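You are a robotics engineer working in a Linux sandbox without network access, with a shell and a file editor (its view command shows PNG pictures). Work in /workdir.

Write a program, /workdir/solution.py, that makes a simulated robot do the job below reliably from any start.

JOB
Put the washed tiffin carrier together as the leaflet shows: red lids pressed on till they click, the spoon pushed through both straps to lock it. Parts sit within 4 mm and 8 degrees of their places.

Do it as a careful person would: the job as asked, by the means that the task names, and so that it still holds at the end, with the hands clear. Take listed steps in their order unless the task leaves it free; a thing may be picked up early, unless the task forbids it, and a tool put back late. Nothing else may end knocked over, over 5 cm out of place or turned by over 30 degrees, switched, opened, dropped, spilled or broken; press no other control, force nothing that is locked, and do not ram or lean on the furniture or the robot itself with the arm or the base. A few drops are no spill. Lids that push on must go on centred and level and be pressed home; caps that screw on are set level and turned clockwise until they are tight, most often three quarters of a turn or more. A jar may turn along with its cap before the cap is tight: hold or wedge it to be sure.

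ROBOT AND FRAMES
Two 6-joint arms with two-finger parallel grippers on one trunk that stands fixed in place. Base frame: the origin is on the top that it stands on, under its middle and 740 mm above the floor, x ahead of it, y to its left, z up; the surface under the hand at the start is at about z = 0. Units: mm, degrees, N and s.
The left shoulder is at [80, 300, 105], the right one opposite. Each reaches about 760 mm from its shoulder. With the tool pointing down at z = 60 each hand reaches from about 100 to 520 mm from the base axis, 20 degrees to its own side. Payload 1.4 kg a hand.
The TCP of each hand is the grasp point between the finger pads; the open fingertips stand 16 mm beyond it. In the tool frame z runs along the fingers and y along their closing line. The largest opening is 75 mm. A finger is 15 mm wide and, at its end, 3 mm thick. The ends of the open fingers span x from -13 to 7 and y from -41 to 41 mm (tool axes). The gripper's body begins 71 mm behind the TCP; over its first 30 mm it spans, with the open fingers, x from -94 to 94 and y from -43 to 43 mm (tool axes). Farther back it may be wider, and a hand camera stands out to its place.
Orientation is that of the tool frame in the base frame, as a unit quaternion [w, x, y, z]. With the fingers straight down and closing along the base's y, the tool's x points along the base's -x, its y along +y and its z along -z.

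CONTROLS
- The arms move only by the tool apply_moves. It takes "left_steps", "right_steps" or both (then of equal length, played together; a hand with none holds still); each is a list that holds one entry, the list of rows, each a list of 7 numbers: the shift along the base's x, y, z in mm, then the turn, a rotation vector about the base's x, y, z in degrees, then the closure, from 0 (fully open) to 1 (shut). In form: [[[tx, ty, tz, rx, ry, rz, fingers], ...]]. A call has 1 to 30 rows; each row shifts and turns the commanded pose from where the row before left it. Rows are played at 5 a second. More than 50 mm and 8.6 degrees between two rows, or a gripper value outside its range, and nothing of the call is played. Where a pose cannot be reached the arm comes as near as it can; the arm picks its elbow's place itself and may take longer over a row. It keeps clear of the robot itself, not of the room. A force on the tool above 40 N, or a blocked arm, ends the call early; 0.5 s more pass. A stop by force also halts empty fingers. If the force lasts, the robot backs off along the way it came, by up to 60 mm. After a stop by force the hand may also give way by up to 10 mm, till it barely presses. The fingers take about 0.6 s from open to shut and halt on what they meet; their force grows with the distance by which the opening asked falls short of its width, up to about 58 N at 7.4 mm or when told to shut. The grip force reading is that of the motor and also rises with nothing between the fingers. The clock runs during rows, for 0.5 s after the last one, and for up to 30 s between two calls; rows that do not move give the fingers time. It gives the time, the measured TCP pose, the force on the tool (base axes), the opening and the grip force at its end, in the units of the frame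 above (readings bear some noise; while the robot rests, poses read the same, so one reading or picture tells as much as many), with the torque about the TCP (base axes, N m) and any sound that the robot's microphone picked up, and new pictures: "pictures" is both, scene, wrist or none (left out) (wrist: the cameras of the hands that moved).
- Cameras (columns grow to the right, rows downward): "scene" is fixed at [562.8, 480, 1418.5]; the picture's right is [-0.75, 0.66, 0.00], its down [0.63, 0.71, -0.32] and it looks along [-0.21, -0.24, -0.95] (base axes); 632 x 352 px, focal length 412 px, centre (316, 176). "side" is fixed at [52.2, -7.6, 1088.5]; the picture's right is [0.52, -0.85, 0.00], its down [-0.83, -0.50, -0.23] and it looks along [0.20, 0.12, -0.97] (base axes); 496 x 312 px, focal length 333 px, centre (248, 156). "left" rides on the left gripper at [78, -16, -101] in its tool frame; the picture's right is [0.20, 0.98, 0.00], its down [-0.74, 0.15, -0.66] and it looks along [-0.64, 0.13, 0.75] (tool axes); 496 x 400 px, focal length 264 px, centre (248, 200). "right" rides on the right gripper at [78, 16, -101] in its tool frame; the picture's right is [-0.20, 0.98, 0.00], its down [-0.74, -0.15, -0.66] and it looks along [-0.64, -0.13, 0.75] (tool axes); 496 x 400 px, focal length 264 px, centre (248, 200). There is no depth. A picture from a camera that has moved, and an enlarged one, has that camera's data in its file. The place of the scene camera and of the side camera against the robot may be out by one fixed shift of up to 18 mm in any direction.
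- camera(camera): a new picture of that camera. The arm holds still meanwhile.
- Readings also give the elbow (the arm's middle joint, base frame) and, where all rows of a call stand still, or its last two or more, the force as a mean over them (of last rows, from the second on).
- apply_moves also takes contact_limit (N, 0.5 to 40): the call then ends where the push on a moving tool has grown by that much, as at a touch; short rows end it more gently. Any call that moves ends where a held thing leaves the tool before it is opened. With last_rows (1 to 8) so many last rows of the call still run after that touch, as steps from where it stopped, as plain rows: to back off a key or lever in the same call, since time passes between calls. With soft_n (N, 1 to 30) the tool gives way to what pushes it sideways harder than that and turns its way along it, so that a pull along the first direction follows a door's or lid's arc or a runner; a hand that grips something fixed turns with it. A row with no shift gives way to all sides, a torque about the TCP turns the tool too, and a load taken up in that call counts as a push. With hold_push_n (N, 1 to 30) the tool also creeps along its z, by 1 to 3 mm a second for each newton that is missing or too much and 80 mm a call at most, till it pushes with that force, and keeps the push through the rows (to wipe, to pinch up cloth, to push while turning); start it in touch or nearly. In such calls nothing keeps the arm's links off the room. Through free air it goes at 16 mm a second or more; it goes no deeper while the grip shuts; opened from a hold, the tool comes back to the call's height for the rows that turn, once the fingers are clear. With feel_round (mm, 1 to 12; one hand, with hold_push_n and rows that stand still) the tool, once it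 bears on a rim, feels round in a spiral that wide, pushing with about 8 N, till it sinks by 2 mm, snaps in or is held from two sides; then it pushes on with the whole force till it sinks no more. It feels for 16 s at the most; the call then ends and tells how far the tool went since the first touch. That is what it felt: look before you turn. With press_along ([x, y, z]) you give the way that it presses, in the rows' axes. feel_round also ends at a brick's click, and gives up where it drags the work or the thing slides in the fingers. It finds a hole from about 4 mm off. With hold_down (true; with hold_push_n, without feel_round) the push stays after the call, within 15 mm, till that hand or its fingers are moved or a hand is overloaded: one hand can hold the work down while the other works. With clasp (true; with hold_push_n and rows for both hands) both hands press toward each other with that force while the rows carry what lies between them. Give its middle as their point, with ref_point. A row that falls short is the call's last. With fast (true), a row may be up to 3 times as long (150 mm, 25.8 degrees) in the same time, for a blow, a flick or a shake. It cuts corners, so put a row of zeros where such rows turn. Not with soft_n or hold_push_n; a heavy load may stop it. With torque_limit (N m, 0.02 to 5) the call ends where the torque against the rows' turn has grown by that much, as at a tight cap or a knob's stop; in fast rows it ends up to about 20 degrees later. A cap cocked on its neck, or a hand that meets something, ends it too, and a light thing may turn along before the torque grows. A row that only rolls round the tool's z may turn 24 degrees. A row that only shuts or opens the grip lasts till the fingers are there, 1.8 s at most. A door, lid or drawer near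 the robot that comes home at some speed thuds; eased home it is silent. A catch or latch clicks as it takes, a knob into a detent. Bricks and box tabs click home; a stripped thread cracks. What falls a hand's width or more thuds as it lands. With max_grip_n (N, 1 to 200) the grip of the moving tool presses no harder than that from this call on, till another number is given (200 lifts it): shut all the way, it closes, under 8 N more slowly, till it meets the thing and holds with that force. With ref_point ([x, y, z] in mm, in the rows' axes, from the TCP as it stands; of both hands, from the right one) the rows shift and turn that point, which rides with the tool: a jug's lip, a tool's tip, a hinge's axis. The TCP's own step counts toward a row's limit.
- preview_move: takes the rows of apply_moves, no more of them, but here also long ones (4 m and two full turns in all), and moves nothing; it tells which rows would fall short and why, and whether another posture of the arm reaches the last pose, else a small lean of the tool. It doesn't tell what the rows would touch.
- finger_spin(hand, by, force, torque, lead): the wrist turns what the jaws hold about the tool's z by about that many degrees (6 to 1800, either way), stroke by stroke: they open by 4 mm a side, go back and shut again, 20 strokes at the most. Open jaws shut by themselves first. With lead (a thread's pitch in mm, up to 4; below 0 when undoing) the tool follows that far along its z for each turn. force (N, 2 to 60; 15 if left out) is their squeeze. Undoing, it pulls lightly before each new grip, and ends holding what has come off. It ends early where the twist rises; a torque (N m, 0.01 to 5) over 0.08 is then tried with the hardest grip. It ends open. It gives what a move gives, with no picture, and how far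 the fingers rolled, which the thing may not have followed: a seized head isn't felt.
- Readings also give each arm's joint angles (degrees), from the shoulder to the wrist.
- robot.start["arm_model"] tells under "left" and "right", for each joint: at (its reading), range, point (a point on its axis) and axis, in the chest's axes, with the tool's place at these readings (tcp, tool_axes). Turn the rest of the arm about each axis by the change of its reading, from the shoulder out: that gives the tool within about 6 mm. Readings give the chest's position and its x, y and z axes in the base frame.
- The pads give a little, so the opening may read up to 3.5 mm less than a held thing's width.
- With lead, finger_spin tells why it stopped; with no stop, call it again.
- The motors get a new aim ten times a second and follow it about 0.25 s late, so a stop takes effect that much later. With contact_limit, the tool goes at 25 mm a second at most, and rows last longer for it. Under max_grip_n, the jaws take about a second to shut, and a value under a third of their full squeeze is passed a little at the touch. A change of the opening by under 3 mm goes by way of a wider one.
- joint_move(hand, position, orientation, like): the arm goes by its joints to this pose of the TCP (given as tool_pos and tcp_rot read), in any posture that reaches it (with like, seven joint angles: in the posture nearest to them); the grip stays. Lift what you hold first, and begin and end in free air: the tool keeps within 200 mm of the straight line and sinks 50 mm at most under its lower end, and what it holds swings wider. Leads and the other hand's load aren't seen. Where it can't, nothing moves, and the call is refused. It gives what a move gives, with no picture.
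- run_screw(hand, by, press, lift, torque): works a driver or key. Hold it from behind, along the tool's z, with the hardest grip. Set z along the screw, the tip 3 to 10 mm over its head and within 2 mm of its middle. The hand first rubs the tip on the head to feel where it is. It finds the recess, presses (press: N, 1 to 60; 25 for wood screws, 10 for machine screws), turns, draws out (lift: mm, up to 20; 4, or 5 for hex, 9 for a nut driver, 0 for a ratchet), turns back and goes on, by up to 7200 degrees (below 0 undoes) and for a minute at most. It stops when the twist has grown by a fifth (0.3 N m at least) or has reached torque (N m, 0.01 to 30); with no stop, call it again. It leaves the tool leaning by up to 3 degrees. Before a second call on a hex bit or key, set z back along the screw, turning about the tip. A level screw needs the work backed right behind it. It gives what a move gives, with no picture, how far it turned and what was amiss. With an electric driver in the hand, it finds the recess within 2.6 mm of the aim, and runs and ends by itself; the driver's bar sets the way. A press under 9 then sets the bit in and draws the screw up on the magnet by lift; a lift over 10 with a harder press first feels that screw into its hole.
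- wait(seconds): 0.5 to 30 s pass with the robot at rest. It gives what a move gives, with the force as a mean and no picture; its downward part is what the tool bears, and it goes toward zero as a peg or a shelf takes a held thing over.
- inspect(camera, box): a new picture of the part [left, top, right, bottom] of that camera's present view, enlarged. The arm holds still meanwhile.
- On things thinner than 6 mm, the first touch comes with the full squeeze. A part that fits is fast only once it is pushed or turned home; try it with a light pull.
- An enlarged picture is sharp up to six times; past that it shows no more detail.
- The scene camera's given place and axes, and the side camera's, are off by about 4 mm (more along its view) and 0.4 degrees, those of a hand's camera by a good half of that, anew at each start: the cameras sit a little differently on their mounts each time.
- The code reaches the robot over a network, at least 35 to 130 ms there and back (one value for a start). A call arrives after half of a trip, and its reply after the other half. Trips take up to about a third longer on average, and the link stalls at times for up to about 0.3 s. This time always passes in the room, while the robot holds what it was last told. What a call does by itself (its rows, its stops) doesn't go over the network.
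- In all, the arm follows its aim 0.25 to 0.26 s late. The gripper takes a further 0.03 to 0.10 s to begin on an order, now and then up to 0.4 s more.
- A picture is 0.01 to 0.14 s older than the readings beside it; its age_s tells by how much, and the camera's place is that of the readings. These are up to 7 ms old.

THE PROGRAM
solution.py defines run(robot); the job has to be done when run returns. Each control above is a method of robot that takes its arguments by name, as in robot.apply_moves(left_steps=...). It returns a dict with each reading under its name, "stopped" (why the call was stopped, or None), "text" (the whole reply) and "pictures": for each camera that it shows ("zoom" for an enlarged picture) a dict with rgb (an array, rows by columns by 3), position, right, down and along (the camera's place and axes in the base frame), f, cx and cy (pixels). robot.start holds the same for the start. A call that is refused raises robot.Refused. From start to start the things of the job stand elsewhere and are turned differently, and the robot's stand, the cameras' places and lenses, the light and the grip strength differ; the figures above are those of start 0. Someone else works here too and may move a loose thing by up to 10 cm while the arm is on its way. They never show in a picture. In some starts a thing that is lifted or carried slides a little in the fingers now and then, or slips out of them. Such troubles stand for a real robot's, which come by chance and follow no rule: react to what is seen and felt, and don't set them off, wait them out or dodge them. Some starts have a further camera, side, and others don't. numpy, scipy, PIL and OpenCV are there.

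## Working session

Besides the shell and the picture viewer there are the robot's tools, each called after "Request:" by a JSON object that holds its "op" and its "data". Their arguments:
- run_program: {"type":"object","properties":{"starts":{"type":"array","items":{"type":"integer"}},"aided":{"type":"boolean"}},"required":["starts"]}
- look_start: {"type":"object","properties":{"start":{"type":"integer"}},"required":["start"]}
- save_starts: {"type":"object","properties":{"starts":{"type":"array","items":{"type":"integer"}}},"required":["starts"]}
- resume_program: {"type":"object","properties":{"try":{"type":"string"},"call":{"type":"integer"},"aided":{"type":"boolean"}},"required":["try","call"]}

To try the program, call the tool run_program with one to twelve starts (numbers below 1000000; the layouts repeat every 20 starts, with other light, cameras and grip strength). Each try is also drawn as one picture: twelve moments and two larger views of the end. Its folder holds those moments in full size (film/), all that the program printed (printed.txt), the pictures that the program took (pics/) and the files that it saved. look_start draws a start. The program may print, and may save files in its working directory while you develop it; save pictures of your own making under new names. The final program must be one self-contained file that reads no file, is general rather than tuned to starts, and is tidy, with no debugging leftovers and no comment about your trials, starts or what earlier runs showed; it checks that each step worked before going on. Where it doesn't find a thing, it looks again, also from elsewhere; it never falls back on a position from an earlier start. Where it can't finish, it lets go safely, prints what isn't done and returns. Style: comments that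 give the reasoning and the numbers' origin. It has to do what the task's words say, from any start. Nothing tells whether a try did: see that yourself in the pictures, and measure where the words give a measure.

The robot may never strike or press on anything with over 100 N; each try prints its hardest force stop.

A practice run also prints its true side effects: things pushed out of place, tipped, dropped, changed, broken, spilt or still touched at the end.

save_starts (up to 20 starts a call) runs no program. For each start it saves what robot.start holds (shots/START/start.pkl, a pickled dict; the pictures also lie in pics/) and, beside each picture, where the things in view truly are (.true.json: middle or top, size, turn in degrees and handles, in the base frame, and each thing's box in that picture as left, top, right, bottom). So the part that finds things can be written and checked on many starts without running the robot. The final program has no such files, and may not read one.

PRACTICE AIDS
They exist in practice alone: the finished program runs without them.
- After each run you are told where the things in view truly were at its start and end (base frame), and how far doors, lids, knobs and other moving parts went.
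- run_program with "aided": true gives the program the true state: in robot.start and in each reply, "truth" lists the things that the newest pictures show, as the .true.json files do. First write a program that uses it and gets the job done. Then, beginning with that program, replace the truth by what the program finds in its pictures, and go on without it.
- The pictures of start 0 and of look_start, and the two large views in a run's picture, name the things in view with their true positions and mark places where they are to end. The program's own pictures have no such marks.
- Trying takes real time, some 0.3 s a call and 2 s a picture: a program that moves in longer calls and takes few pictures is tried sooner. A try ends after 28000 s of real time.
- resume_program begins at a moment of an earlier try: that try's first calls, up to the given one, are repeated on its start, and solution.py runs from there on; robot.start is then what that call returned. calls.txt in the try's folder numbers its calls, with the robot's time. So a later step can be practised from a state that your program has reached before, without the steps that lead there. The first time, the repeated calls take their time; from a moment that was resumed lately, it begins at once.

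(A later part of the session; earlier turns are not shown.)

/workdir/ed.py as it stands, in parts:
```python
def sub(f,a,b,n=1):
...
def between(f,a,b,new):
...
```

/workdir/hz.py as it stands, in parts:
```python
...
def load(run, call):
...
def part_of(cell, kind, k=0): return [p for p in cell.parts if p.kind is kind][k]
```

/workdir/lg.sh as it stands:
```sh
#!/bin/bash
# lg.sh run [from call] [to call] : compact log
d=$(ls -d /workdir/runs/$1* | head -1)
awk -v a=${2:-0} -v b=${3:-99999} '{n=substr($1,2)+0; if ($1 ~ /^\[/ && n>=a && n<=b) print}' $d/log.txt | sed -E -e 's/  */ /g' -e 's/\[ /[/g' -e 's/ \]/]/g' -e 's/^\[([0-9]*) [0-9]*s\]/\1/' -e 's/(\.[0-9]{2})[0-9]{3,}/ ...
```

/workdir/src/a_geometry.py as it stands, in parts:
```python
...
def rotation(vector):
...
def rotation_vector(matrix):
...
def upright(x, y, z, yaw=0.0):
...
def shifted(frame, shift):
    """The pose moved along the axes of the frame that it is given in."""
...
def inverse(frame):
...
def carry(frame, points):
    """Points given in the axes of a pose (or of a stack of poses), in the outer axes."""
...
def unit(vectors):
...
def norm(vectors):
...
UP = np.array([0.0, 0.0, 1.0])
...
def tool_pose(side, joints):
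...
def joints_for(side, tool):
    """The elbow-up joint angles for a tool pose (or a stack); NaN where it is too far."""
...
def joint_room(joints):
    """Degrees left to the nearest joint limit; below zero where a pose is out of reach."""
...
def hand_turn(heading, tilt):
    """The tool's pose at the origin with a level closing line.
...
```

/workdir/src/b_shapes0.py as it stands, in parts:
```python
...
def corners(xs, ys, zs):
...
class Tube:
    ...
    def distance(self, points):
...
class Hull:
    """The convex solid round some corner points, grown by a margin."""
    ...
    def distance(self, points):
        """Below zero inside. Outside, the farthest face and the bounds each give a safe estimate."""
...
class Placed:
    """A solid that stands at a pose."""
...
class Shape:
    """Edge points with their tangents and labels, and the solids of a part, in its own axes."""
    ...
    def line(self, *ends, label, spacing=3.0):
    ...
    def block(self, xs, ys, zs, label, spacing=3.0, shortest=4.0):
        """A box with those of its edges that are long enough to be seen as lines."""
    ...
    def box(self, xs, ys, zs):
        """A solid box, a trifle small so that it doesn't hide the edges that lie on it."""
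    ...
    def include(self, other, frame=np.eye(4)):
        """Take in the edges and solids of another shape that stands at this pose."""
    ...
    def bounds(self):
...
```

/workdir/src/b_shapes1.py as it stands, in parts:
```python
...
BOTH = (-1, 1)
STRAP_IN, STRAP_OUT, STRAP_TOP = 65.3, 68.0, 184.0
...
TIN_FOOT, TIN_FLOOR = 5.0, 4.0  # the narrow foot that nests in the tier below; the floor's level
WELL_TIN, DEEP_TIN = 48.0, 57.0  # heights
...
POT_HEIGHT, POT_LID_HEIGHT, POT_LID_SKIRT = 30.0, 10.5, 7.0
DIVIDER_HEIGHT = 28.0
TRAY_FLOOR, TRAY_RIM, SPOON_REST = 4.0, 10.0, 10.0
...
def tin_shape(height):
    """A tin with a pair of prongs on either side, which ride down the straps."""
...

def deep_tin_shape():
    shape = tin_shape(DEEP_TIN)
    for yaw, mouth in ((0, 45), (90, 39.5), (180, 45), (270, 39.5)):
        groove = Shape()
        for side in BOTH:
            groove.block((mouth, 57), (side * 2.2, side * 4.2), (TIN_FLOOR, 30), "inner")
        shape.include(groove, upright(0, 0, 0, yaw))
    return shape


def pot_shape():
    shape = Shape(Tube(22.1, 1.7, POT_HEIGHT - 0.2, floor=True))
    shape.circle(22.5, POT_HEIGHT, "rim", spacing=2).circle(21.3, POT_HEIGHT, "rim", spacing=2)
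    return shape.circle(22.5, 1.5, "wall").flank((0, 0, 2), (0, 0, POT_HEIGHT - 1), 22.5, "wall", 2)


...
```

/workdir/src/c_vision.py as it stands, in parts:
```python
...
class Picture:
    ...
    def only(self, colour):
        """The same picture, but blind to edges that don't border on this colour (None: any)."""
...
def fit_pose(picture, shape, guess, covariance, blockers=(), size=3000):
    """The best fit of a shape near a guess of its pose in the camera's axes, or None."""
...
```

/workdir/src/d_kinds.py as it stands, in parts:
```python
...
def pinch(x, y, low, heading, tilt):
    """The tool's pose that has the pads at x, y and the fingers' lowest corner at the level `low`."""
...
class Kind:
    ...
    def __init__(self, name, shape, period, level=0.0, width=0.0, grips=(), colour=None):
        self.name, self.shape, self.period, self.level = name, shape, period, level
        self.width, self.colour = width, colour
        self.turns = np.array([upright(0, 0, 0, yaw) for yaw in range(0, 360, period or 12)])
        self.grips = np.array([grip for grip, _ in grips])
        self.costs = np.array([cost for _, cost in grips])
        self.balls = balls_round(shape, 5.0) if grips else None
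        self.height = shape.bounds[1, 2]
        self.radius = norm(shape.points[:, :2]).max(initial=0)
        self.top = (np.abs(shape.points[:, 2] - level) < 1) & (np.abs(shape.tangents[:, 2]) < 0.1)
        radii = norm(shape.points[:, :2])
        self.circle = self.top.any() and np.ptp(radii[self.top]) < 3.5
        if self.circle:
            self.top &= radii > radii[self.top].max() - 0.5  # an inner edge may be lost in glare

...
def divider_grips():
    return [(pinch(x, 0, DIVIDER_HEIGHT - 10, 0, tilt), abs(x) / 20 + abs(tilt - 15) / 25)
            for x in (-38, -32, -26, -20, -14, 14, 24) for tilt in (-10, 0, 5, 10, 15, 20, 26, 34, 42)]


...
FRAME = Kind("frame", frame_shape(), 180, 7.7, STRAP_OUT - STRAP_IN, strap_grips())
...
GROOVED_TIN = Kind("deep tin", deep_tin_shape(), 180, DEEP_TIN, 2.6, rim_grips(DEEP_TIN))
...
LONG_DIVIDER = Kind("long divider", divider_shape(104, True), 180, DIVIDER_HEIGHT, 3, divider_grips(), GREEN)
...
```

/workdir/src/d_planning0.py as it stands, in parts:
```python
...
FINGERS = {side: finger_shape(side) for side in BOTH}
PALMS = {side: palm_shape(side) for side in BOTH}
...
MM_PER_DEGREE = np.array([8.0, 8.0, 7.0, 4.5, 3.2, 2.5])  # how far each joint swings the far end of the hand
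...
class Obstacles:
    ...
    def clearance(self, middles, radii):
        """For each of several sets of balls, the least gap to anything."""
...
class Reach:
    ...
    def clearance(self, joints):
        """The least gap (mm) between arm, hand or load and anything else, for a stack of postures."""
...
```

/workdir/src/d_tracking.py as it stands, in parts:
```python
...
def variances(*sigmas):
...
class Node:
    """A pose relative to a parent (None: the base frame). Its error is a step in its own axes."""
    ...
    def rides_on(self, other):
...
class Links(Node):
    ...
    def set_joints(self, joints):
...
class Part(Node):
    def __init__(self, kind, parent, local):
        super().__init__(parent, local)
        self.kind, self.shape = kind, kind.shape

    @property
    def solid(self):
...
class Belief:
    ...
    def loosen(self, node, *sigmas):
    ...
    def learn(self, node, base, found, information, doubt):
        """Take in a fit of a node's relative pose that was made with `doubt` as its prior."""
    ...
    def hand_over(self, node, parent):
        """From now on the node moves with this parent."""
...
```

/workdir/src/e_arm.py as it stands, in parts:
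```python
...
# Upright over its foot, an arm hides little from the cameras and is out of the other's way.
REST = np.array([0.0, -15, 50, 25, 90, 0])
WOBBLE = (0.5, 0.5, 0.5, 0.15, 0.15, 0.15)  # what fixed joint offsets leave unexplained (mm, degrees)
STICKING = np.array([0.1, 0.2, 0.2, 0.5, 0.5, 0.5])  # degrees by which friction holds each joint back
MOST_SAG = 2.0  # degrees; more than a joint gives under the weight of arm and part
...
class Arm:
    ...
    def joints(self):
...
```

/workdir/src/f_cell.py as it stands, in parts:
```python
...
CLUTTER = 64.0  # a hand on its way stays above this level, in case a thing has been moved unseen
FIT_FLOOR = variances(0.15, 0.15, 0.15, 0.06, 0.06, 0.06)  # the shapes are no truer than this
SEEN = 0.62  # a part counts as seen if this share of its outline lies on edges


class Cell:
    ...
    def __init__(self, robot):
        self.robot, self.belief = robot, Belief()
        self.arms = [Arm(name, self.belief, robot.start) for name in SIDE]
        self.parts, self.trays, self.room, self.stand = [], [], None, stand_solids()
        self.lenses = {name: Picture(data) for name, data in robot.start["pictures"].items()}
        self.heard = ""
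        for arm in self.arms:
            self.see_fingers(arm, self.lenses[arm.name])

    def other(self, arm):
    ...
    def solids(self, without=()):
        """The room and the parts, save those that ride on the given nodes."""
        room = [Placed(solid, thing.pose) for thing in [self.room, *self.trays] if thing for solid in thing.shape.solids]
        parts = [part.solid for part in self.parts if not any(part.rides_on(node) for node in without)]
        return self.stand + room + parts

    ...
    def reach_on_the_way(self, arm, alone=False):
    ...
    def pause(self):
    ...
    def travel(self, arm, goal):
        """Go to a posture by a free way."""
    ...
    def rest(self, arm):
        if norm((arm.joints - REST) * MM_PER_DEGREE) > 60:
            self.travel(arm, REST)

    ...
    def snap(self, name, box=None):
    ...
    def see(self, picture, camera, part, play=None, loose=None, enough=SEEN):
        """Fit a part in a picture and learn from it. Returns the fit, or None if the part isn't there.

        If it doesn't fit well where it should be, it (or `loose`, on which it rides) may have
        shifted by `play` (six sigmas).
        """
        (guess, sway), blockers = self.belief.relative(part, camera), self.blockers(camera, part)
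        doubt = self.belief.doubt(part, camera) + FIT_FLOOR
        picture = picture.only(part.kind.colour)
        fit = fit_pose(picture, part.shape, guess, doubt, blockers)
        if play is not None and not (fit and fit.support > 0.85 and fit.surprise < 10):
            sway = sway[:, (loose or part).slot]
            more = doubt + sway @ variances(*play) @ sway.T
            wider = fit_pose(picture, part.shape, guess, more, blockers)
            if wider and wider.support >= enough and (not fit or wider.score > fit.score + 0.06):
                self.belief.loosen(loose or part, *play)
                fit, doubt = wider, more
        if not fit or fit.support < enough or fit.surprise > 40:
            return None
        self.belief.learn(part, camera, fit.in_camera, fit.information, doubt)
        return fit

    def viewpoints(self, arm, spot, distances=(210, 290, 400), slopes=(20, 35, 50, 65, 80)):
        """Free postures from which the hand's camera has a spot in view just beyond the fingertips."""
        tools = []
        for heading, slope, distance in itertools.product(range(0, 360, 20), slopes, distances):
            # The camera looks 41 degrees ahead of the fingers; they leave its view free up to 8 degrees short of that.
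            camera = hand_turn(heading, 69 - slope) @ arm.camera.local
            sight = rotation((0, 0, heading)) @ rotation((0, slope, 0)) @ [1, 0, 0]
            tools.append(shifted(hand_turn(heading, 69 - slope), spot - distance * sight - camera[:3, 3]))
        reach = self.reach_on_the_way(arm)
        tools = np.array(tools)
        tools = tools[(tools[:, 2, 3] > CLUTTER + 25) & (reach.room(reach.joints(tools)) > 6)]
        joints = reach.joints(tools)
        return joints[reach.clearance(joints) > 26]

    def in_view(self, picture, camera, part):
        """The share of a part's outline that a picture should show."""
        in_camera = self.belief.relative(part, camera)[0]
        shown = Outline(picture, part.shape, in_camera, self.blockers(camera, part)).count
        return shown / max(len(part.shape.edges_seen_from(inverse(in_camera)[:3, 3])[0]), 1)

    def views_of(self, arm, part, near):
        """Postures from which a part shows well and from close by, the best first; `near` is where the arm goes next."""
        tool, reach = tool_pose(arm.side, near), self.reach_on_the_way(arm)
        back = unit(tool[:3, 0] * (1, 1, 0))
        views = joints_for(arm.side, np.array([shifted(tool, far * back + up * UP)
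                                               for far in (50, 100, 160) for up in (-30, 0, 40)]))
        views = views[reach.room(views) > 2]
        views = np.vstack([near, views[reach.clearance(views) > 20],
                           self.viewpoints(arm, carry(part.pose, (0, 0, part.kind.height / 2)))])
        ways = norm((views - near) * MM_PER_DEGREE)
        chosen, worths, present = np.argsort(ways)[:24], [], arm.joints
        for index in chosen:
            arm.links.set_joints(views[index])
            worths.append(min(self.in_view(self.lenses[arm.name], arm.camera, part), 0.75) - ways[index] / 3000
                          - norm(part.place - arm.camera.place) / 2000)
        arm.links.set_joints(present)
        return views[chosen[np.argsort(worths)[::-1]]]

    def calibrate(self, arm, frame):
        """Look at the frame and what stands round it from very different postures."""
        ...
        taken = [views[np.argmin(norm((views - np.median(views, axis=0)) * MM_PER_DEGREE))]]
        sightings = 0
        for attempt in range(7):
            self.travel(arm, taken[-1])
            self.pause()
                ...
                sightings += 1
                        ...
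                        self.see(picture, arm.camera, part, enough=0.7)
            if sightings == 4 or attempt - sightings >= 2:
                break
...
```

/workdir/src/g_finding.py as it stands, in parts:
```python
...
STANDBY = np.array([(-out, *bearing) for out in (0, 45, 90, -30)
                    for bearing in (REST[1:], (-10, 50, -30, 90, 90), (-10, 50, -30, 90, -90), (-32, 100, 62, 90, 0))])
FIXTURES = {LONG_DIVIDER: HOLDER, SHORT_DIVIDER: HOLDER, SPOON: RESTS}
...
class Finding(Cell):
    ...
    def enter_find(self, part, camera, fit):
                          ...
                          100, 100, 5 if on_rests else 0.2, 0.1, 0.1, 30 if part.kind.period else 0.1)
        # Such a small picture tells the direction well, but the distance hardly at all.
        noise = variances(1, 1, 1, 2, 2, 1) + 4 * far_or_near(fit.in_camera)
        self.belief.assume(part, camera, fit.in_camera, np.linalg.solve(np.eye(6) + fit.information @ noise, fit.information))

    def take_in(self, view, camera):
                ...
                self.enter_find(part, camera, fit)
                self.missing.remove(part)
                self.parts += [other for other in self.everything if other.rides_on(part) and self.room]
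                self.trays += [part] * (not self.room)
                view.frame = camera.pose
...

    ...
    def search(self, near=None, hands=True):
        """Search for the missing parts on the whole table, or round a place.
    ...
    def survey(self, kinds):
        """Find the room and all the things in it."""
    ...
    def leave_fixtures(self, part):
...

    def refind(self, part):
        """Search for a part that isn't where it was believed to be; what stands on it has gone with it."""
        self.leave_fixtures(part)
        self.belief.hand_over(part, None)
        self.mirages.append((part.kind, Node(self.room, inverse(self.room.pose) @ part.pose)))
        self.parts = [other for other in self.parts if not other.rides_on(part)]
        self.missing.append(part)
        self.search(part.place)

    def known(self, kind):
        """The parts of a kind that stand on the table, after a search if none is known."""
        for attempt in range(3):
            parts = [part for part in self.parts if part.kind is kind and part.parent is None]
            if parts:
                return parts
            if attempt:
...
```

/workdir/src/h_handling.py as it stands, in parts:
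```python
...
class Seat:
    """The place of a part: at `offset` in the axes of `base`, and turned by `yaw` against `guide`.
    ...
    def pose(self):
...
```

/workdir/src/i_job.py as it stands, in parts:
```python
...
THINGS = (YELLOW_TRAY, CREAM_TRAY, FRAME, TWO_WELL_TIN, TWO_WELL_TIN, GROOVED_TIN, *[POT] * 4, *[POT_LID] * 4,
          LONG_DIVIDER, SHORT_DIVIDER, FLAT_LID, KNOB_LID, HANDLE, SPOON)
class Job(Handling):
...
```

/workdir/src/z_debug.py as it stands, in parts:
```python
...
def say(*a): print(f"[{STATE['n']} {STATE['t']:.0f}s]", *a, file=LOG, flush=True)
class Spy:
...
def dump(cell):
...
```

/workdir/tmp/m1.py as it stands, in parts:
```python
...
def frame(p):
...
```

View /workdir/tmp/a.png

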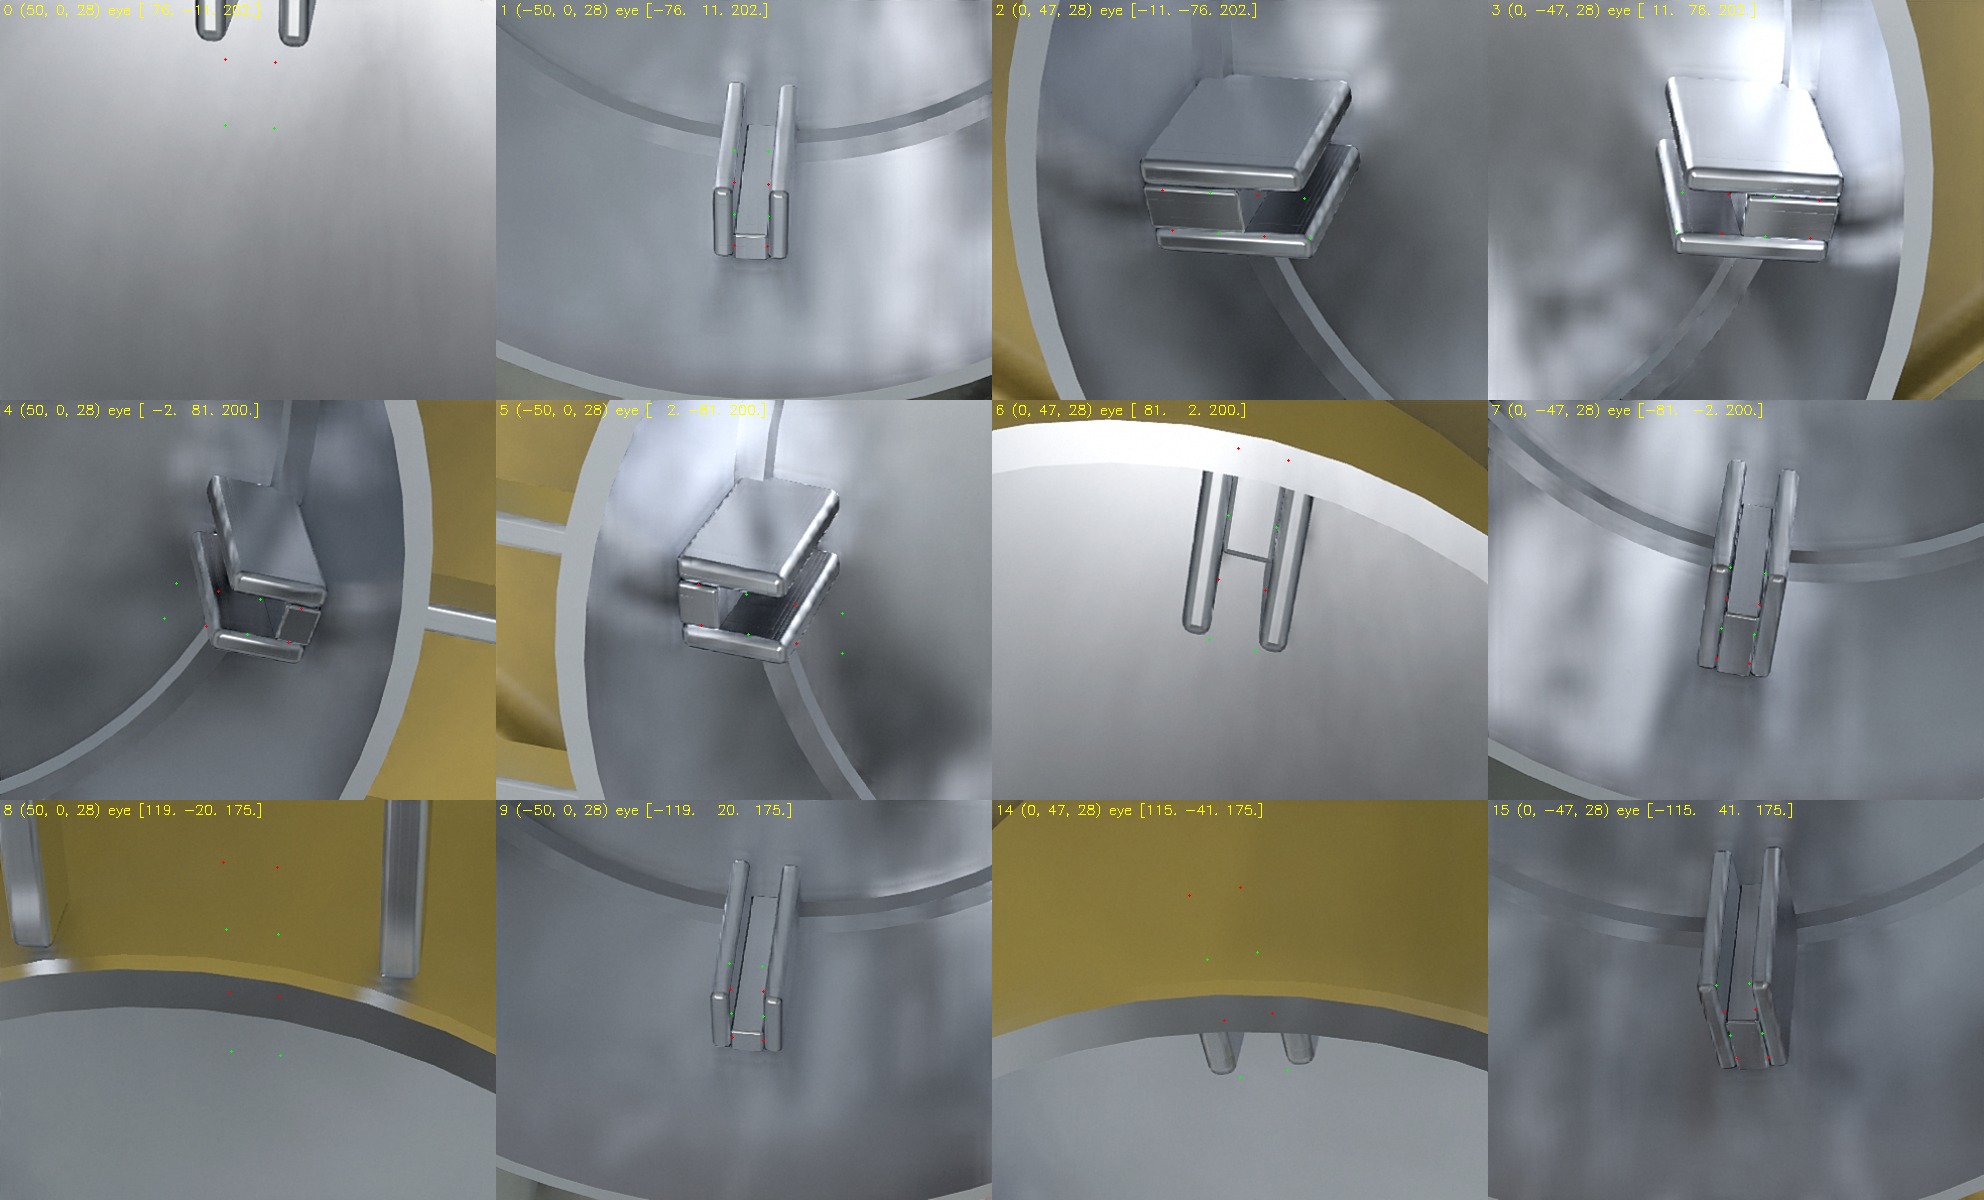

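```bash
cd /workdir && cat > tmp/t1.py <<'EOF'
import sys; sys.path.insert(0,'/workdir')
from hz import *
cell = load('017_start0', 435)
deep = part_of(cell, GROOVED_TIN); div = part_of(cell, LONG_DIVIDER); arm = cell.arms[0]; frame = part_of(cell, FRAME)
seat = Seat(LONG_DIVIDER, deep, (0,0,TIN_FLOOR),(28,),0.7,75)
reach = cell.reach(arm, 9, [div], alone=True)
# exact surface points of the hand
def surf(solid, n=1.5):
    axes=[np.arange(l-1,h+1,n) for l,h in solid.bounds.T]; g=np.stack(np.meshgrid(*axes),-1).reshape(-1,3); d=solid.distance(g); return g[(d<0)&(d>-n)]
parts = {'fin': np.vstack([surf(FINGERS[s])+(0,s*3,0) for s in BOTH])}
for n,s in zip(('rail','box','motor','stalk','cam'), PALMS[1].solids): parts[n]=surf(s,2)
hs=np.array([0,10,20,30,45,60,75,100,130])
print('h', hs)
for x,t in ((-20,16),(-14,20),(-14,10),(-26,10),(-20,5),(-10,25),(0,30),(-20,0),(-20,-10)):
    best=None
    for turn in LONG_DIVIDER.turns:
        tools=np.array([shifted(seat.pose@turn@pinch(x,0,18,0,t),h*UP) for h in hs]); room=reach.room(reach.joints(tools))
        if best is None or room[0]>best[0][0]: best=room,tools
    room,tools=best
    print((x,t),'room',room.round(0))
    for n,p in parts.items():
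        d=[min(frame.solid.distance(carry(T,p)).min(), deep.solid.distance(carry(T,p)).min()) for T in tools]
        if min(d)<8: print('      ',n,np.round(d,0))
EOF
python3 tmp/t1.py
```

```text
h [  0  10  20  30  45  60  75 100 130]
(-20, 16) room [ 19.  17.  14.  12.   9.   5.   2.  -5. -13.]
       rail [ 8.  8.  8. 10. 15. 27. 40. 65. 94.]
       stalk [  1.  10.  20.  29.  44.  58.  73.  96. 124.]
(-14, 20) room [ 20.  18.  16.  14.  10.   7.   3.  -3. -11.]
       rail [ 8.  8.  8. 10. 15. 25. 39. 63. 92.]
       stalk [ -1.   7.  17.  26.  40.  54.  68.  91. 118.]
(-14, 10) room [ 16.  14.  12.  10.   6.   3.  -1.  -7. -16.]
       fin [-1. -1. -1. -1.  5. 19. 33. 43. 49.]
       rail [ 2.  2.  4. 14. 28. 37. 48. 71. 99.]
       box [  5.  11.  20.  30.  45.  59.  74.  99. 128.]
       stalk [  1.  11.  21.  31.  45.  60.  74.  98. 127.]
(-26, 10) room [ 16.  14.  12.  10.   6.   3.  -1.  -7. -16.]
       stalk [  3.  13.  23.  33.  48.  62.  77. 102. 130.]
(-20, 5) room [ 14.  12.  10.   8.   4.   1.  -3.  -9. -18.]
       fin [-1. -1. -1. -1. -1. 12. 26. 38. 42.]
       rail [  0.   0.   0.   6.  21.  36.  50.  72. 101.]
       box [  2.   3.  12.  22.  37.  52.  67.  92. 122.]
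       stalk [  4.  14.  24.  34.  49.  64.  79. 103. 133.]
(-10, 25) room [23. 20. 18. 16. 12.  9.  5. -1. -9.]
       rail [ 5.  5.  5.  6. 12. 22. 35. 59. 89.]
       stalk [ -1.   5.  14.  23.  37.  50.  64.  85. 112.]
(0, 30) room [25. 23. 21. 18. 15. 11.  8.  2. -6.]
       rail [ 8.  8.  8.  8. 14. 22. 34. 57. 86.]
       stalk [ -1.   0.   8.  17.  30.  43.  56.  76. 102.]
(-20, 0) room [ 12.  10.   8.   5.   2.  -2.  -5. -12. -21.]
       fin [-1. -1. -1. -1. -1.  4. 18. 39. 42.]
       rail [-1. -1. -1. -1. 13. 28. 43. 68. 98.]
       box [ -0.  -0.   3.  13.  28.  43.  58.  83. 113.]
       stalk [  8.  18.  28.  38.  53.  67.  82. 107. 136.]
(-20, -10) room [ 10.  10.  10.  10.  10.   6.   3.  -3. -11.]
       fin [-1. -1. -1. -1. -1. -1.  3. 28. 43.]
       rail [-1. -1. -1. -1. -1. 14. 29. 53. 83.]
       box [ 3.  3.  3.  3. 15. 30. 45. 69. 99.]
       motor [-1. -1. -1.  4. 16. 30. 45. 69. 99.]
```

```bash
cd /workdir
./lg.sh 017_start0 276 316 | cut -c1-130; rm -f tmp/a.png; S=1.0 C=3 python3 vs.py 017_start0 281 287 309 315 362 ; ./lg.sh 017_start1 318 334 | grep see | cut -c1-130
```

```text
276 see 276 red lid: OK 0.66/1/111 0.65/0/110 [-0.1 -0.1 0.2 -0.1 -0.3 -0.] sd [0.8 0.5 0.4]
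279 see 279 frame: OK 0.82/1/317 0.84/0/315 [-0.1 0.2 -0.2 0. 0. -0.1] sd [0.5 0.5 0.5]
279 see 279 two-well tin: OK 0.92/1/210 [-0.2 -0. 0.1 -0.1 0. 0.1] sd [0.2 0.3 0.2]
279 see 279 pot: OK 0.94/1/175 [-0.1 -0. -0. -0.1 -0.1 -0.] sd [0.5 0.3 0.4]
281 see 281 red lid: OK 0.63/0/112 0.63/0/110 [-0. -0. 0.1 -0. -0.2 -0.] sd [0.6 0.4 0.4]
281 see 281 frame: OK 0.86/1/314 [-0. 0. -0.1 0. 0. -0.1] sd [0.1 0.2 0.2]
281 see 281 two-well tin: OK 0.93/1/211 [-0.1 -0.1 0.2 -0. 0. 0.] sd [0.1 0.2 0.2]
281 see 281 pot: OK 0.95/1/175 [0. -0.1 0. -0.1 -0. -0.] sd [0.4 0.2 0.3]
282 glide l z=91.3 miss [2. -0.8 -0.3] 0.7 F [-1. 0. 1.] 
283 glide l z=91.3 miss [1.5 -0.1 0.8] 0.4 F [4. -2. 2.] 
284 glide l z=66.8 miss [0.3 -0.7 0.9] 0.7 F [-0. -2. 3.] 
285 glide l z=42.3 miss [1. 0. 0.5] 0.3 F [1. 0. 2.] 
287 see 287 red lid: OK 0.58/4/113 0.67/2/104 [3.8 -1.7 -3. 1.6 1.7 0.] sd [0.6 0.3 0.3]
287 see 287 frame: OK 0.90/3/222 [-0.8 0.3 -0.1 -0. 0. -0.] sd [0.5 0.5 0.4]
287 see 287 two-well tin: OK 0.85/1/296 [-0. 0.3 -0.1 0. -0.1 0.1] sd [0.2 0.3 0.3]
287 see 287 pot: OK 0.84/0/78 0.84/0/78 [-0.1 0. 0. 0.1 0. 0.] sd [0.4 0.3 0.3]
288 glide l z=45.1 miss [1.8 -0.7 1.6] 0.5 F [4. -1. 1.] 
289 glide l z=45.1 miss [-0.8 -0.2 -0.4] 0.5 F [-3. 1. -0.] 
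290 glide l z=45.1 miss [-0.9 -0.2 -0.5] 0.5 F [-4. 2. -1.] 
291 glide l z=45.1 miss [-0.9 -0.1 -0.6] 0.5 F [-3. 1. -1.] 
292 glide l z=45.1 miss [-0.8 0.4 -0.5] 0.6 F [3. -1. 1.] 
293 glide l z=45.1 miss [-2.1 1.3 -1.3] 0.6 F [-3. 3. -2.] 
294 glide l z=43.0 miss [-0.5 1. -1.7] 0.5 F [-0. 0. 3.] 
295 glide l z=40.8 miss [0.8 -0.6 0.6] 0.6 F [1. 0. 3.] 
296 glide l z=38.7 miss [0.3 0. -0.4] 0.5 F [-2. 0. 1.] 
297 glide l z=36.5 miss [0.1 0.2 -0.6] 0.5 F [-1. 0. 2.] 
298 glide l z=34.4 miss [-2.3 -0.3 -2.3] 0.7 F [-1. 0. 5.] 
299 glide l z=32.3 miss [-3.4 -0. -3.7] 1.0 F [-2. 0. 9.] 
301 reply {'heard': 'snap'}
309 see 309 red lid: OK 0.36/7/53 0.70/12/58 [7.4 -8.1 3.8 2.3 13.2 -0.] sd [1.1 0.7 0.6]
309 see 309 frame: OK 0.92/6/179 [0.2 0.9 -0.2 0.3 0. -0.] sd [0.5 0.5 0.5]
309 see 309 two-well tin: OK 0.87/23/285 0.89/20/285 [-0.2 0.2 -1.4 0.2 -0.1 0.] sd [0.2 0.2 0.3]
309 see 309 pot: OK 0.72/54/96 0.69/28/91 [2.7 -0.3 1.4 0.3 -0.2 0.7] sd [0.4 0.2 0.3]
309 enter 8 0 True [15.97 -0.76 11.36 0.] snap
310 glide l z=47.4 miss [-0.9 -0.2 -1.5] 0.5 F [-4. 1. 7.] 
312 glide l z=77.9 miss [-1.2 1. 0.2] 0.5 F [-0. 1. -3.] 
313 glide l z=107.9 miss [-1.1 0.5 -0.5] 0.6 F [-0. -0. -3.] 
315 see 315 red lid: OK 0.90/10/129 0.92/1/129 [-0.7 -1.3 -0.9 -0.4 -0.7 -0.] sd [1.2 0.9 0.6]
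315 after True [0.81 -0.38 0.67 0.]
316 glide l z=108.1 miss [-0.2 -0.2 -0.] 0.0 F [-1. -0. -1.] 
316 truth pickle pot lid [382.0, 149.0, 36.0] 122.0 0 [31.0, 42.0] belief [384.87 150.04 31.6] 30.8
316 PUT red lid cpu 32
316 fetch red lid left worth 1.71 wanted left 1.64 [367.38 15.22 4.03] tilt 20.00
316 PICK left red lid
328 see 328 red lid: OK 0.29/22/21 0.69/14/79 [0.5 -9.8 10.3 7.5 0.2 0.] sd [0.7 0.9 0.6]
328 see 328 frame: NO 0.58/3/242 0.65/17/269 [-0.6 3.4 -1.9 0.1 0.1 0.5] sd [0.5 0.5 0.5]
328 see 328 two-well tin: NO 0.27/4/282 0.52/53/292 [-3.1 6.1 -2.6 -0.1 0.5 0.7] sd [0.5 0.5 0.5]
334 see 334 red lid: OK 0.89/7/65 [-0.9 -1.5 -0.2 -0.5 -0.6 0.] sd [0.8 0.9 0.7]
```

View /workdir/tmp/a.png

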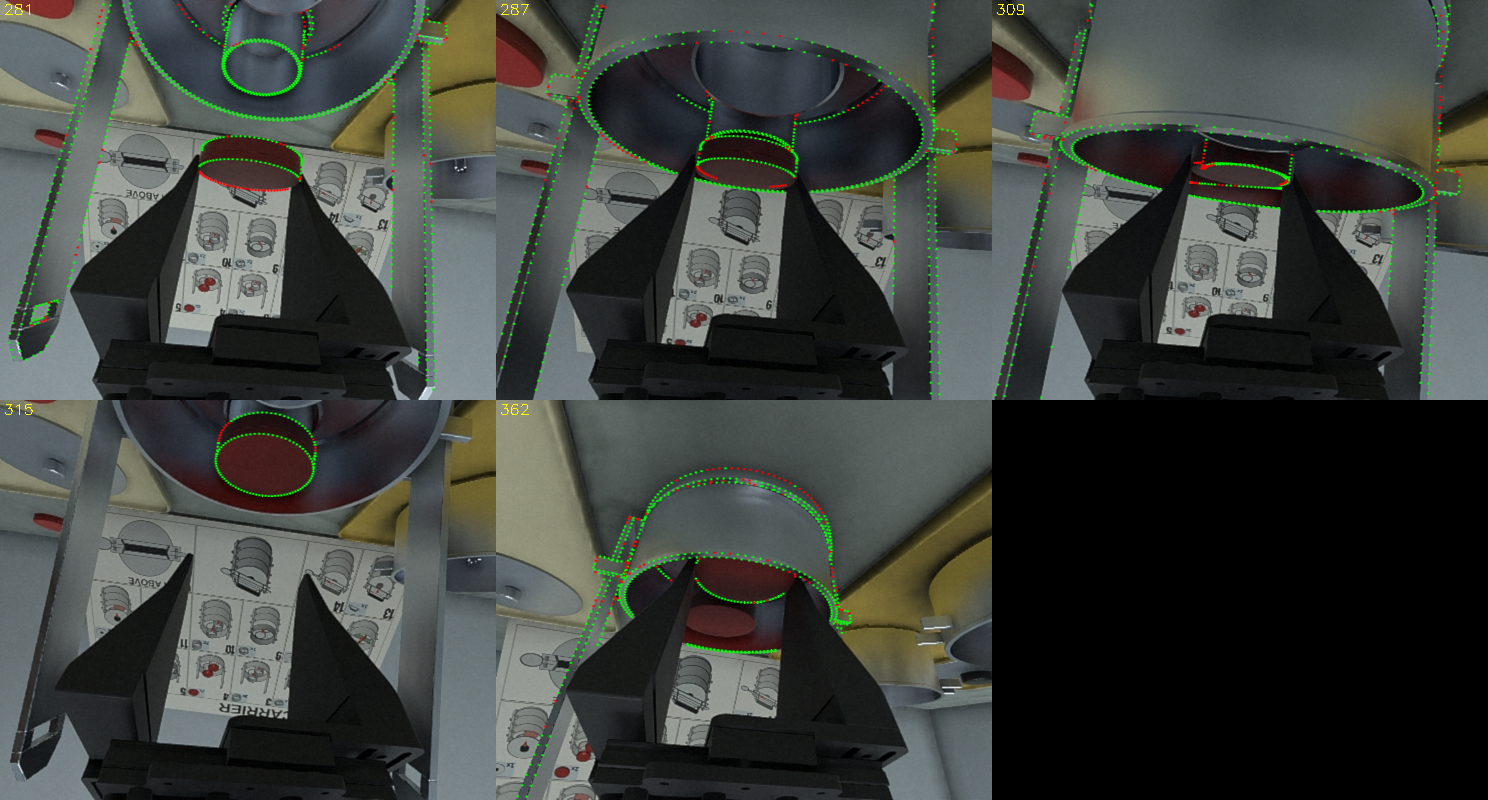

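```bash
cd /workdir && cp -r src tmp/src_ctx6_start && cat > tmp/edit1.py <<'EOF'
import sys; sys.path.insert(0,'/workdir')
from ed import *
# ---- grooves
between('b_shapes1.py','def deep_tin_shape','def pot_shape','''def deep_tin_shape():
    """Each groove is two cheeks with a stop between them; the long divider's lie on the strap line."""
    shape = tin_shape(DEEP_TIN)
    for yaw, mouth in ((0, 46), (90, 40), (180, 46), (270, 40)):
        groove = Shape().box((mouth + 7.2, 57), (-2.2, 2.2), (TIN_FLOOR, GROOVE_TOP))
        for side in BOTH:
            groove.block((mouth, 57), (side * 2.2, side * 4.6), (TIN_FLOOR, GROOVE_TOP), "inner")
        shape.include(groove, upright(0, 0, 0, yaw))
    return shape


''')
sub('b_shapes1.py','DIVIDER_HEIGHT = 28.0','DIVIDER_HEIGHT, GROOVE_TOP = 28.0, 30.0')
# ---- kinds
sub('d_kinds.py','''        self.width, self.colour = width, colour
''','''        self.width, self.colour = width, colour
        self.flat = np.ptp(shape.bounds[:, 1]) < 4
''')
sub('d_kinds.py','''    return [(pinch(x, 0, DIVIDER_HEIGHT - 10, 0, tilt), abs(x) / 20 + abs(tilt - 15) / 25)
            for x in (-38, -32, -26, -20, -14, 14, 24) for tilt in (-10, 0, 5, 10, 15, 20, 26, 34, 42)]''',
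'''    return [(pinch(x, 0, DIVIDER_HEIGHT - 10, 0, tilt), abs(x) / 20 + abs(tilt - 15) / 25)
            for x in (-30, -26, -22, -18, -10, 0, 12) for tilt in (0, 7, 10, 13, 16, 20, 26, 34, 42)]''')
sub('d_tracking.py','''        self.kind, self.shape = kind, kind.shape
''','''        self.kind, self.shape = kind, kind.shape
        self.confirmed = False  # whether a hand's camera has seen it from close by
''')
sub('e_arm.py','''REST = np.array([0.0, -15, 50, 25, 90, 0])
''','''REST = np.array([0.0, -15, 50, 25, 90, 0])
FOLDED = np.array([0.0, -32, 100, 62, 90, 0])  # the same for an arm that holds a part, which stays low
''')
# ---- cell
sub('f_cell.py','''        self.heard = ""
        for arm''','''        self.heard, self.hazards = "", []
        for arm''')
sub('f_cell.py','return self.stand + room + parts','return self.stand + room + parts + self.hazards')
sub('f_cell.py','''        if norm((arm.joints - REST) * MM_PER_DEGREE) > 60:
            self.travel(arm, REST)''','''        posture = FOLDED if arm.held else REST
        if norm((arm.joints - posture) * MM_PER_DEGREE) > 60:
            self.travel(arm, posture)''')
between('f_cell.py','        picture = picture.only(part.kind.colour)','    def in_view','''        fit = fit_pose(picture, part.shape, guess, doubt, blockers)
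        if play is not None and not (fit and fit.support > 0.85 and fit.surprise < 10):
            sway = sway[:, (loose or part).slot]
            more = doubt + sway @ variances(*play) @ sway.T
            wider = fit_pose(picture, part.shape, guess, more, blockers)
            # With this much freedom a few edge points always find something to lie on.
            if wider and wider.support >= enough and wider.count >= 45 and (not fit or wider.score > fit.score + 0.09):
                self.belief.loosen(loose or part, *play)
                fit, doubt = wider, more
        if not fit or fit.support < enough or fit.surprise > 40:
            return None
        self.belief.learn(part, camera, fit.in_camera, fit.information, doubt)
        part.confirmed = True
        return fit

    def viewpoints(self, arm, spot, distances=(210, 290, 400), slopes=(20, 35, 50, 65, 80)):
        """Free postures from which the hand's camera has a spot in view, just beyond the fingertips or beside what they hold."""
        tools = []
        for heading, slope, aside in itertools.product(range(0, 360, 20), slopes, (0, -24, 24) if arm.held else [0]):
            # The camera looks 41 degrees ahead of the fingers; they leave its view free up to 8 degrees short of that.
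            turn = hand_turn(heading + aside, 69 - slope)
            sight = rotation((0, 0, heading)) @ rotation((0, slope, 0)) @ [1, 0, 0]
            tools += [shifted(turn, spot - distance * sight - (turn @ arm.camera.local)[:3, 3]) for distance in distances]
        reach = self.reach_on_the_way(arm)
        tools = np.array(tools)
        tools = tools[(tools[:, 2, 3] > CLUTTER + 25) & (reach.room(reach.joints(tools)) > 6)]
        joints = reach.joints(tools)
        return joints[reach.clearance(joints) > 26]

''')
between('f_cell.py','    def views_of','    def calibrate','''    def sights(self, arm, part, views):
        """For each posture: the share of a part that the hand's camera would see, and the camera's place in the part's axes."""
        shares, eyes, present = [], [], arm.joints
        for joints in views:
            arm.links.set_joints(joints)
            shares.append(self.in_view(self.lenses[arm.name], arm.camera, part))
            eyes.append(carry(inverse(part.pose), arm.camera.place))
        arm.links.set_joints(present)
        return np.array(shares), np.reshape(eyes, (-1, 3))

    def views_of(self, arm, part, near):
        """Postures from which a part shows well and from close by, the best first; `near` is where the arm goes next."""
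        tool, reach = tool_pose(arm.side, near), self.reach_on_the_way(arm)
        back = unit(tool[:3, 0] * (1, 1, 0))
        views = joints_for(arm.side, np.array([shifted(tool, far * back + up * UP)
                                               for far in (50, 100, 160) for up in (-30, 0, 40)]))
        views = views[reach.room(views) > 2]
        views = np.vstack([views[reach.clearance(views) > 20], self.viewpoints(arm, carry(part.pose, (0, 0, part.kind.height / 2)))])
        views = views[np.argsort(norm((views - near) * MM_PER_DEGREE))[:60]]
        shares, eyes = self.sights(arm, part, views)
        worths = np.minimum(shares, 0.75) - norm((views - near) * MM_PER_DEGREE) / 3000 - norm(eyes) / 2000
        return views[[k for k in np.argsort(-worths) if shares[k] > 0.2]]

''')
between('f_cell.py','        sightings = 0\n','            if sightings == 4','''        # Should the frame have been moved since the survey, that mustn't be taken for an error of the cameras.
        self.belief.loosen(frame, 20, 20, 0, 0, 0, 10)
        sightings = 0
        for attempt in range(7):
            self.travel(arm, taken[-1])
            self.pause()
            picture = self.snap(arm.name)
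            if self.see(picture, arm.camera, frame, PUSHED):
                sightings += 1
                for part in self.parts if sightings > 1 else ():
                    near = part.kind.radius and norm(part.place - arm.camera.place) < 450
                    if part is not frame and near and self.in_view(picture, arm.camera, part) > 0.7:
                        self.see(picture, arm.camera, part, PUSHED, enough=0.7)
''')
sub('f_cell.py','''SEEN = 0.62  # a part counts as seen if this share of its outline lies on edges
''','''SEEN = 0.62  # a part counts as seen if this share of its outline lies on edges
PUSHED = (8, 8, 0, 0, 0, 8)  # how far a part may have been pushed along the table unseen (sigmas in its own axes)
''')
# ---- finding
sub('g_finding.py','(-10, 50, -30, 90, -90), (-32, 100, 62, 90, 0))])','(-10, 50, -30, 90, -90), FOLDED[1:])])')
between('g_finding.py','    def refind','    def known','''    def refind(self, part):
        """Search for a part that isn't where it was believed to be; what stands on it has gone with it."""
        for arm in self.arms:
            self.rest(arm)
        self.leave_fixtures(part)
        self.belief.hand_over(part, None)
        if not part.confirmed:
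            self.mirages.append((part.kind, Node(self.room, inverse(self.room.pose) @ part.pose)))
        if part.kind is FRAME:  # it is tall, and may be anywhere within 10 cm
            self.hazards = [Placed(Hull(corners((-150, 150), (-150, 150), (0, STRAP_TOP))), upright(*part.place))]
        self.parts = [other for other in self.parts if not other.rides_on(part)]
        self.missing.append(part)
        self.search(part.place)

''')
sub('g_finding.py','''                self.missing.remove(part)
''','''                self.missing.remove(part)
                self.hazards = [] if kind is FRAME else self.hazards
''')
sub('g_finding.py','''        noise = variances(1, 1, 1, 2, 2, 1)''','''        part.confirmed = False
        noise = variances(1, 1, 1, 2, 2, 1)''')
sub('g_finding.py','''        # Such a small picture tells the direction well, but the distance hardly at all.
        part.confirmed = False
''','''        # Such a small picture tells the direction well, but the distance hardly at all.
''')
EOF
python3 tmp/edit1.py && cat > e12.py <<'EOF'
def run(robot):
    cell = Job(Spy(robot)); out = []
    try:
        cell.survey(THINGS); rng = np.random.default_rng(int(abs(robot.start['left_tool_pos'][0]) * 100))
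        cell.parts = []
        for arm in cell.arms: cell.rest(arm)
        for k in range(260):
            arm = cell.arms[k % 2]; reach = cell.reach_on_the_way(arm)
            while True:
                spot = (rng.uniform(-60, 420), rng.uniform(-480, 480), rng.uniform(30, 260))
                q = joints_for(arm.side, shifted(hand_turn(rng.uniform(0, 360), rng.uniform(-20, 50)), spot))
                if joint_room(q) > 2 and 6 < reach.clearance(q[None])[0] < (29 if k % 4 < 2 else 99): break
            qs = np.linspace(arm.aim, q, 31); tools = tool_pose(arm.side, qs)
            turns = rotation_vector(tools[1:, :3, :3] @ np.swapaxes(tools[:-1, :3, :3], 1, 2))
            rows = [[*s, 0.0] for s in np.hstack([np.diff(tools[:, :3, 3], axis=0), turns]).round(4).tolist()]
            try: r = robot.preview_move(**{f'{arm.name}_steps': [rows]})
            except robot.Refused as e: r = dict(text=str(e))
            out.append((arm.side, qs, reach.clearance(qs), r['text']))
    except Exception: say(traceback.format_exc()); print(traceback.format_exc()[-300:])
    pickle.dump(out, open('probe.pkl', 'wb'))
EOF
./build.sh e12.py
```

```text
2363 solution.py
```

Request:
{"op": "run_program", "data": {"starts": [3,7], "aided": true}}

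```text
start 3: the program ran to its end; ended at 62 s after 273 calls; force stops 0; side effects: none; picture: runs/019_start3/film.png
truly, at the start (base frame, mm): tiffin frame middle [229.0, 152.0, 92.0], turned 3.0 degrees; two-well tin middle [290.0, 330.0, 28.0], turned -50.0 degrees; pickle pot middle [579.0, -146.0, 15.0], turned -58.0 degrees; pickle pot middle [586.0, -272.0, 15.0], turned 15.0 degrees; two-well tin middle [290.0, 490.0, 28.0], turned -50.0 degrees; pickle pot middle [57.0, -89.0, 15.0], turned 162.0 degrees; pickle pot middle [494.0, -279.0, 19.0], turned 7.0 degrees; deep grooved tin middle [450.0, 330.0, 33.0], turned -50.0 degrees; long divider middle [495.0, -180.0, 18.0], turned -90.0 degrees; short divider middle [445.0, -180.0, 18.0], turned -90.0 degrees; flat inner lid middle [468.0, -25.0, 11.0], turned -90.0 degrees; black-knobbed lid middle [450.0, 490.0, 15.0], turned -90.0 degrees; carrying handle middle [336.0, -362.0, 28.0], turned 169.0 degrees; locking spoon middle [235.0, -90.0, 14.0], turned -90.0 degrees; pickle pot lid middle [475.0, 125.0, 5.0], turned 172.0 degrees; pickle pot lid middle [319.0, 24.0, 9.0], turned 104.0 degrees
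truly, at the end (base frame, mm): tiffin frame middle [229.0, 152.0, 92.0], turned 3.0 degrees; two-well tin middle [290.0, 330.0, 28.0], turned -50.0 degrees; pickle pot middle [579.0, -146.0, 15.0], turned -58.0 degrees; pickle pot middle [586.0, -272.0, 15.0], turned 15.0 degrees; two-well tin middle [290.0, 490.0, 28.0], turned -50.0 degrees; pickle pot middle [57.0, -89.0, 15.0], turned 162.0 degrees; pickle pot middle [494.0, -279.0, 19.0], turned 7.0 degrees; deep grooved tin middle [450.0, 330.0, 33.0], turned -50.0 degrees; long divider middle [495.0, -180.0, 18.0], turned -90.0 degrees; short divider middle [445.0, -180.0, 18.0], turned -90.0 degrees; flat inner lid middle [468.0, -25.0, 11.0], turned -90.0 degrees; black-knobbed lid middle [450.0, 490.0, 15.0], turned -90.0 degrees; carrying handle middle [336.0, -362.0, 28.0], turned 169.0 degrees; locking spoon middle [235.0, -90.0, 14.0], turned -90.0 degrees; pickle pot lid middle [475.0, 125.0, 5.0], turned 172.0 degrees; pickle pot lid middle [319.0, 24.0, 9.0], turned 104.0 degrees

start 7: the program ran to its end; ended at 97 s after 319 calls; force stops 0; side effects: none; picture: runs/019_start7/film.png
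truly, at the start (base frame, mm): tiffin frame middle [282.0, 1.0, 92.0], turned -89.0 degrees; two-well tin middle [240.0, 180.0, 28.0], turned -50.0 degrees; pickle pot middle [130.0, -42.0, 15.0], turned 19.0 degrees; pickle pot middle [245.0, -213.0, 19.0], turned -90.0 degrees; two-well tin middle [240.0, 340.0, 28.0], turned -50.0 degrees; pickle pot middle [89.0, -147.0, 15.0], turned 17.0 degrees; pickle pot middle [569.0, -273.0, 15.0], turned -119.0 degrees; deep grooved tin middle [400.0, 180.0, 33.0], turned -50.0 degrees; long divider middle [445.0, -330.0, 18.0], turned -90.0 degrees; short divider middle [395.0, -330.0, 18.0], turned -90.0 degrees; flat inner lid middle [418.0, -175.0, 11.0], turned -90.0 degrees; black-knobbed lid middle [400.0, 340.0, 15.0], turned -90.0 degrees; carrying handle middle [352.0, -522.0, 28.0], turned -177.0 degrees; locking spoon middle [185.0, -240.0, 14.0], turned -90.0 degrees; pickle pot lid middle [261.0, -135.0, 9.0], turned -22.0 degrees; pickle pot lid middle [1.0, -139.0, 5.0], turned -10.0 degrees
truly, at the end (base frame, mm): tiffin frame middle [282.0, 1.0, 92.0], turned -89.0 degrees; two-well tin middle [240.0, 180.0, 28.0], turned -50.0 degrees; pickle pot middle [130.0, -42.0, 15.0], turned 19.0 degrees; pickle pot middle [245.0, -213.0, 19.0], turned -90.0 degrees; two-well tin middle [240.0, 340.0, 28.0], turned -50.0 degrees; pickle pot middle [89.0, -147.0, 15.0], turned 17.0 degrees; pickle pot middle [569.0, -273.0, 15.0], turned -119.0 degrees; deep grooved tin middle [400.0, 180.0, 33.0], turned -50.0 degrees; long divider middle [445.0, -330.0, 18.0], turned -90.0 degrees; short divider middle [395.0, -330.0, 18.0], turned -90.0 degrees; flat inner lid middle [418.0, -175.0, 11.0], turned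 -90.0 degrees; black-knobbed lid middle [400.0, 340.0, 15.0], turned -90.0 degrees; carrying handle middle [352.0, -522.0, 28.0], turned -177.0 degrees; locking spoon middle [185.0, -240.0, 14.0], turned -90.0 degrees; pickle pot lid middle [261.0, -135.0, 9.0], turned -22.0 degrees; pickle pot lid middle [1.0, -139.0, 5.0], turned -10.0 degrees
```

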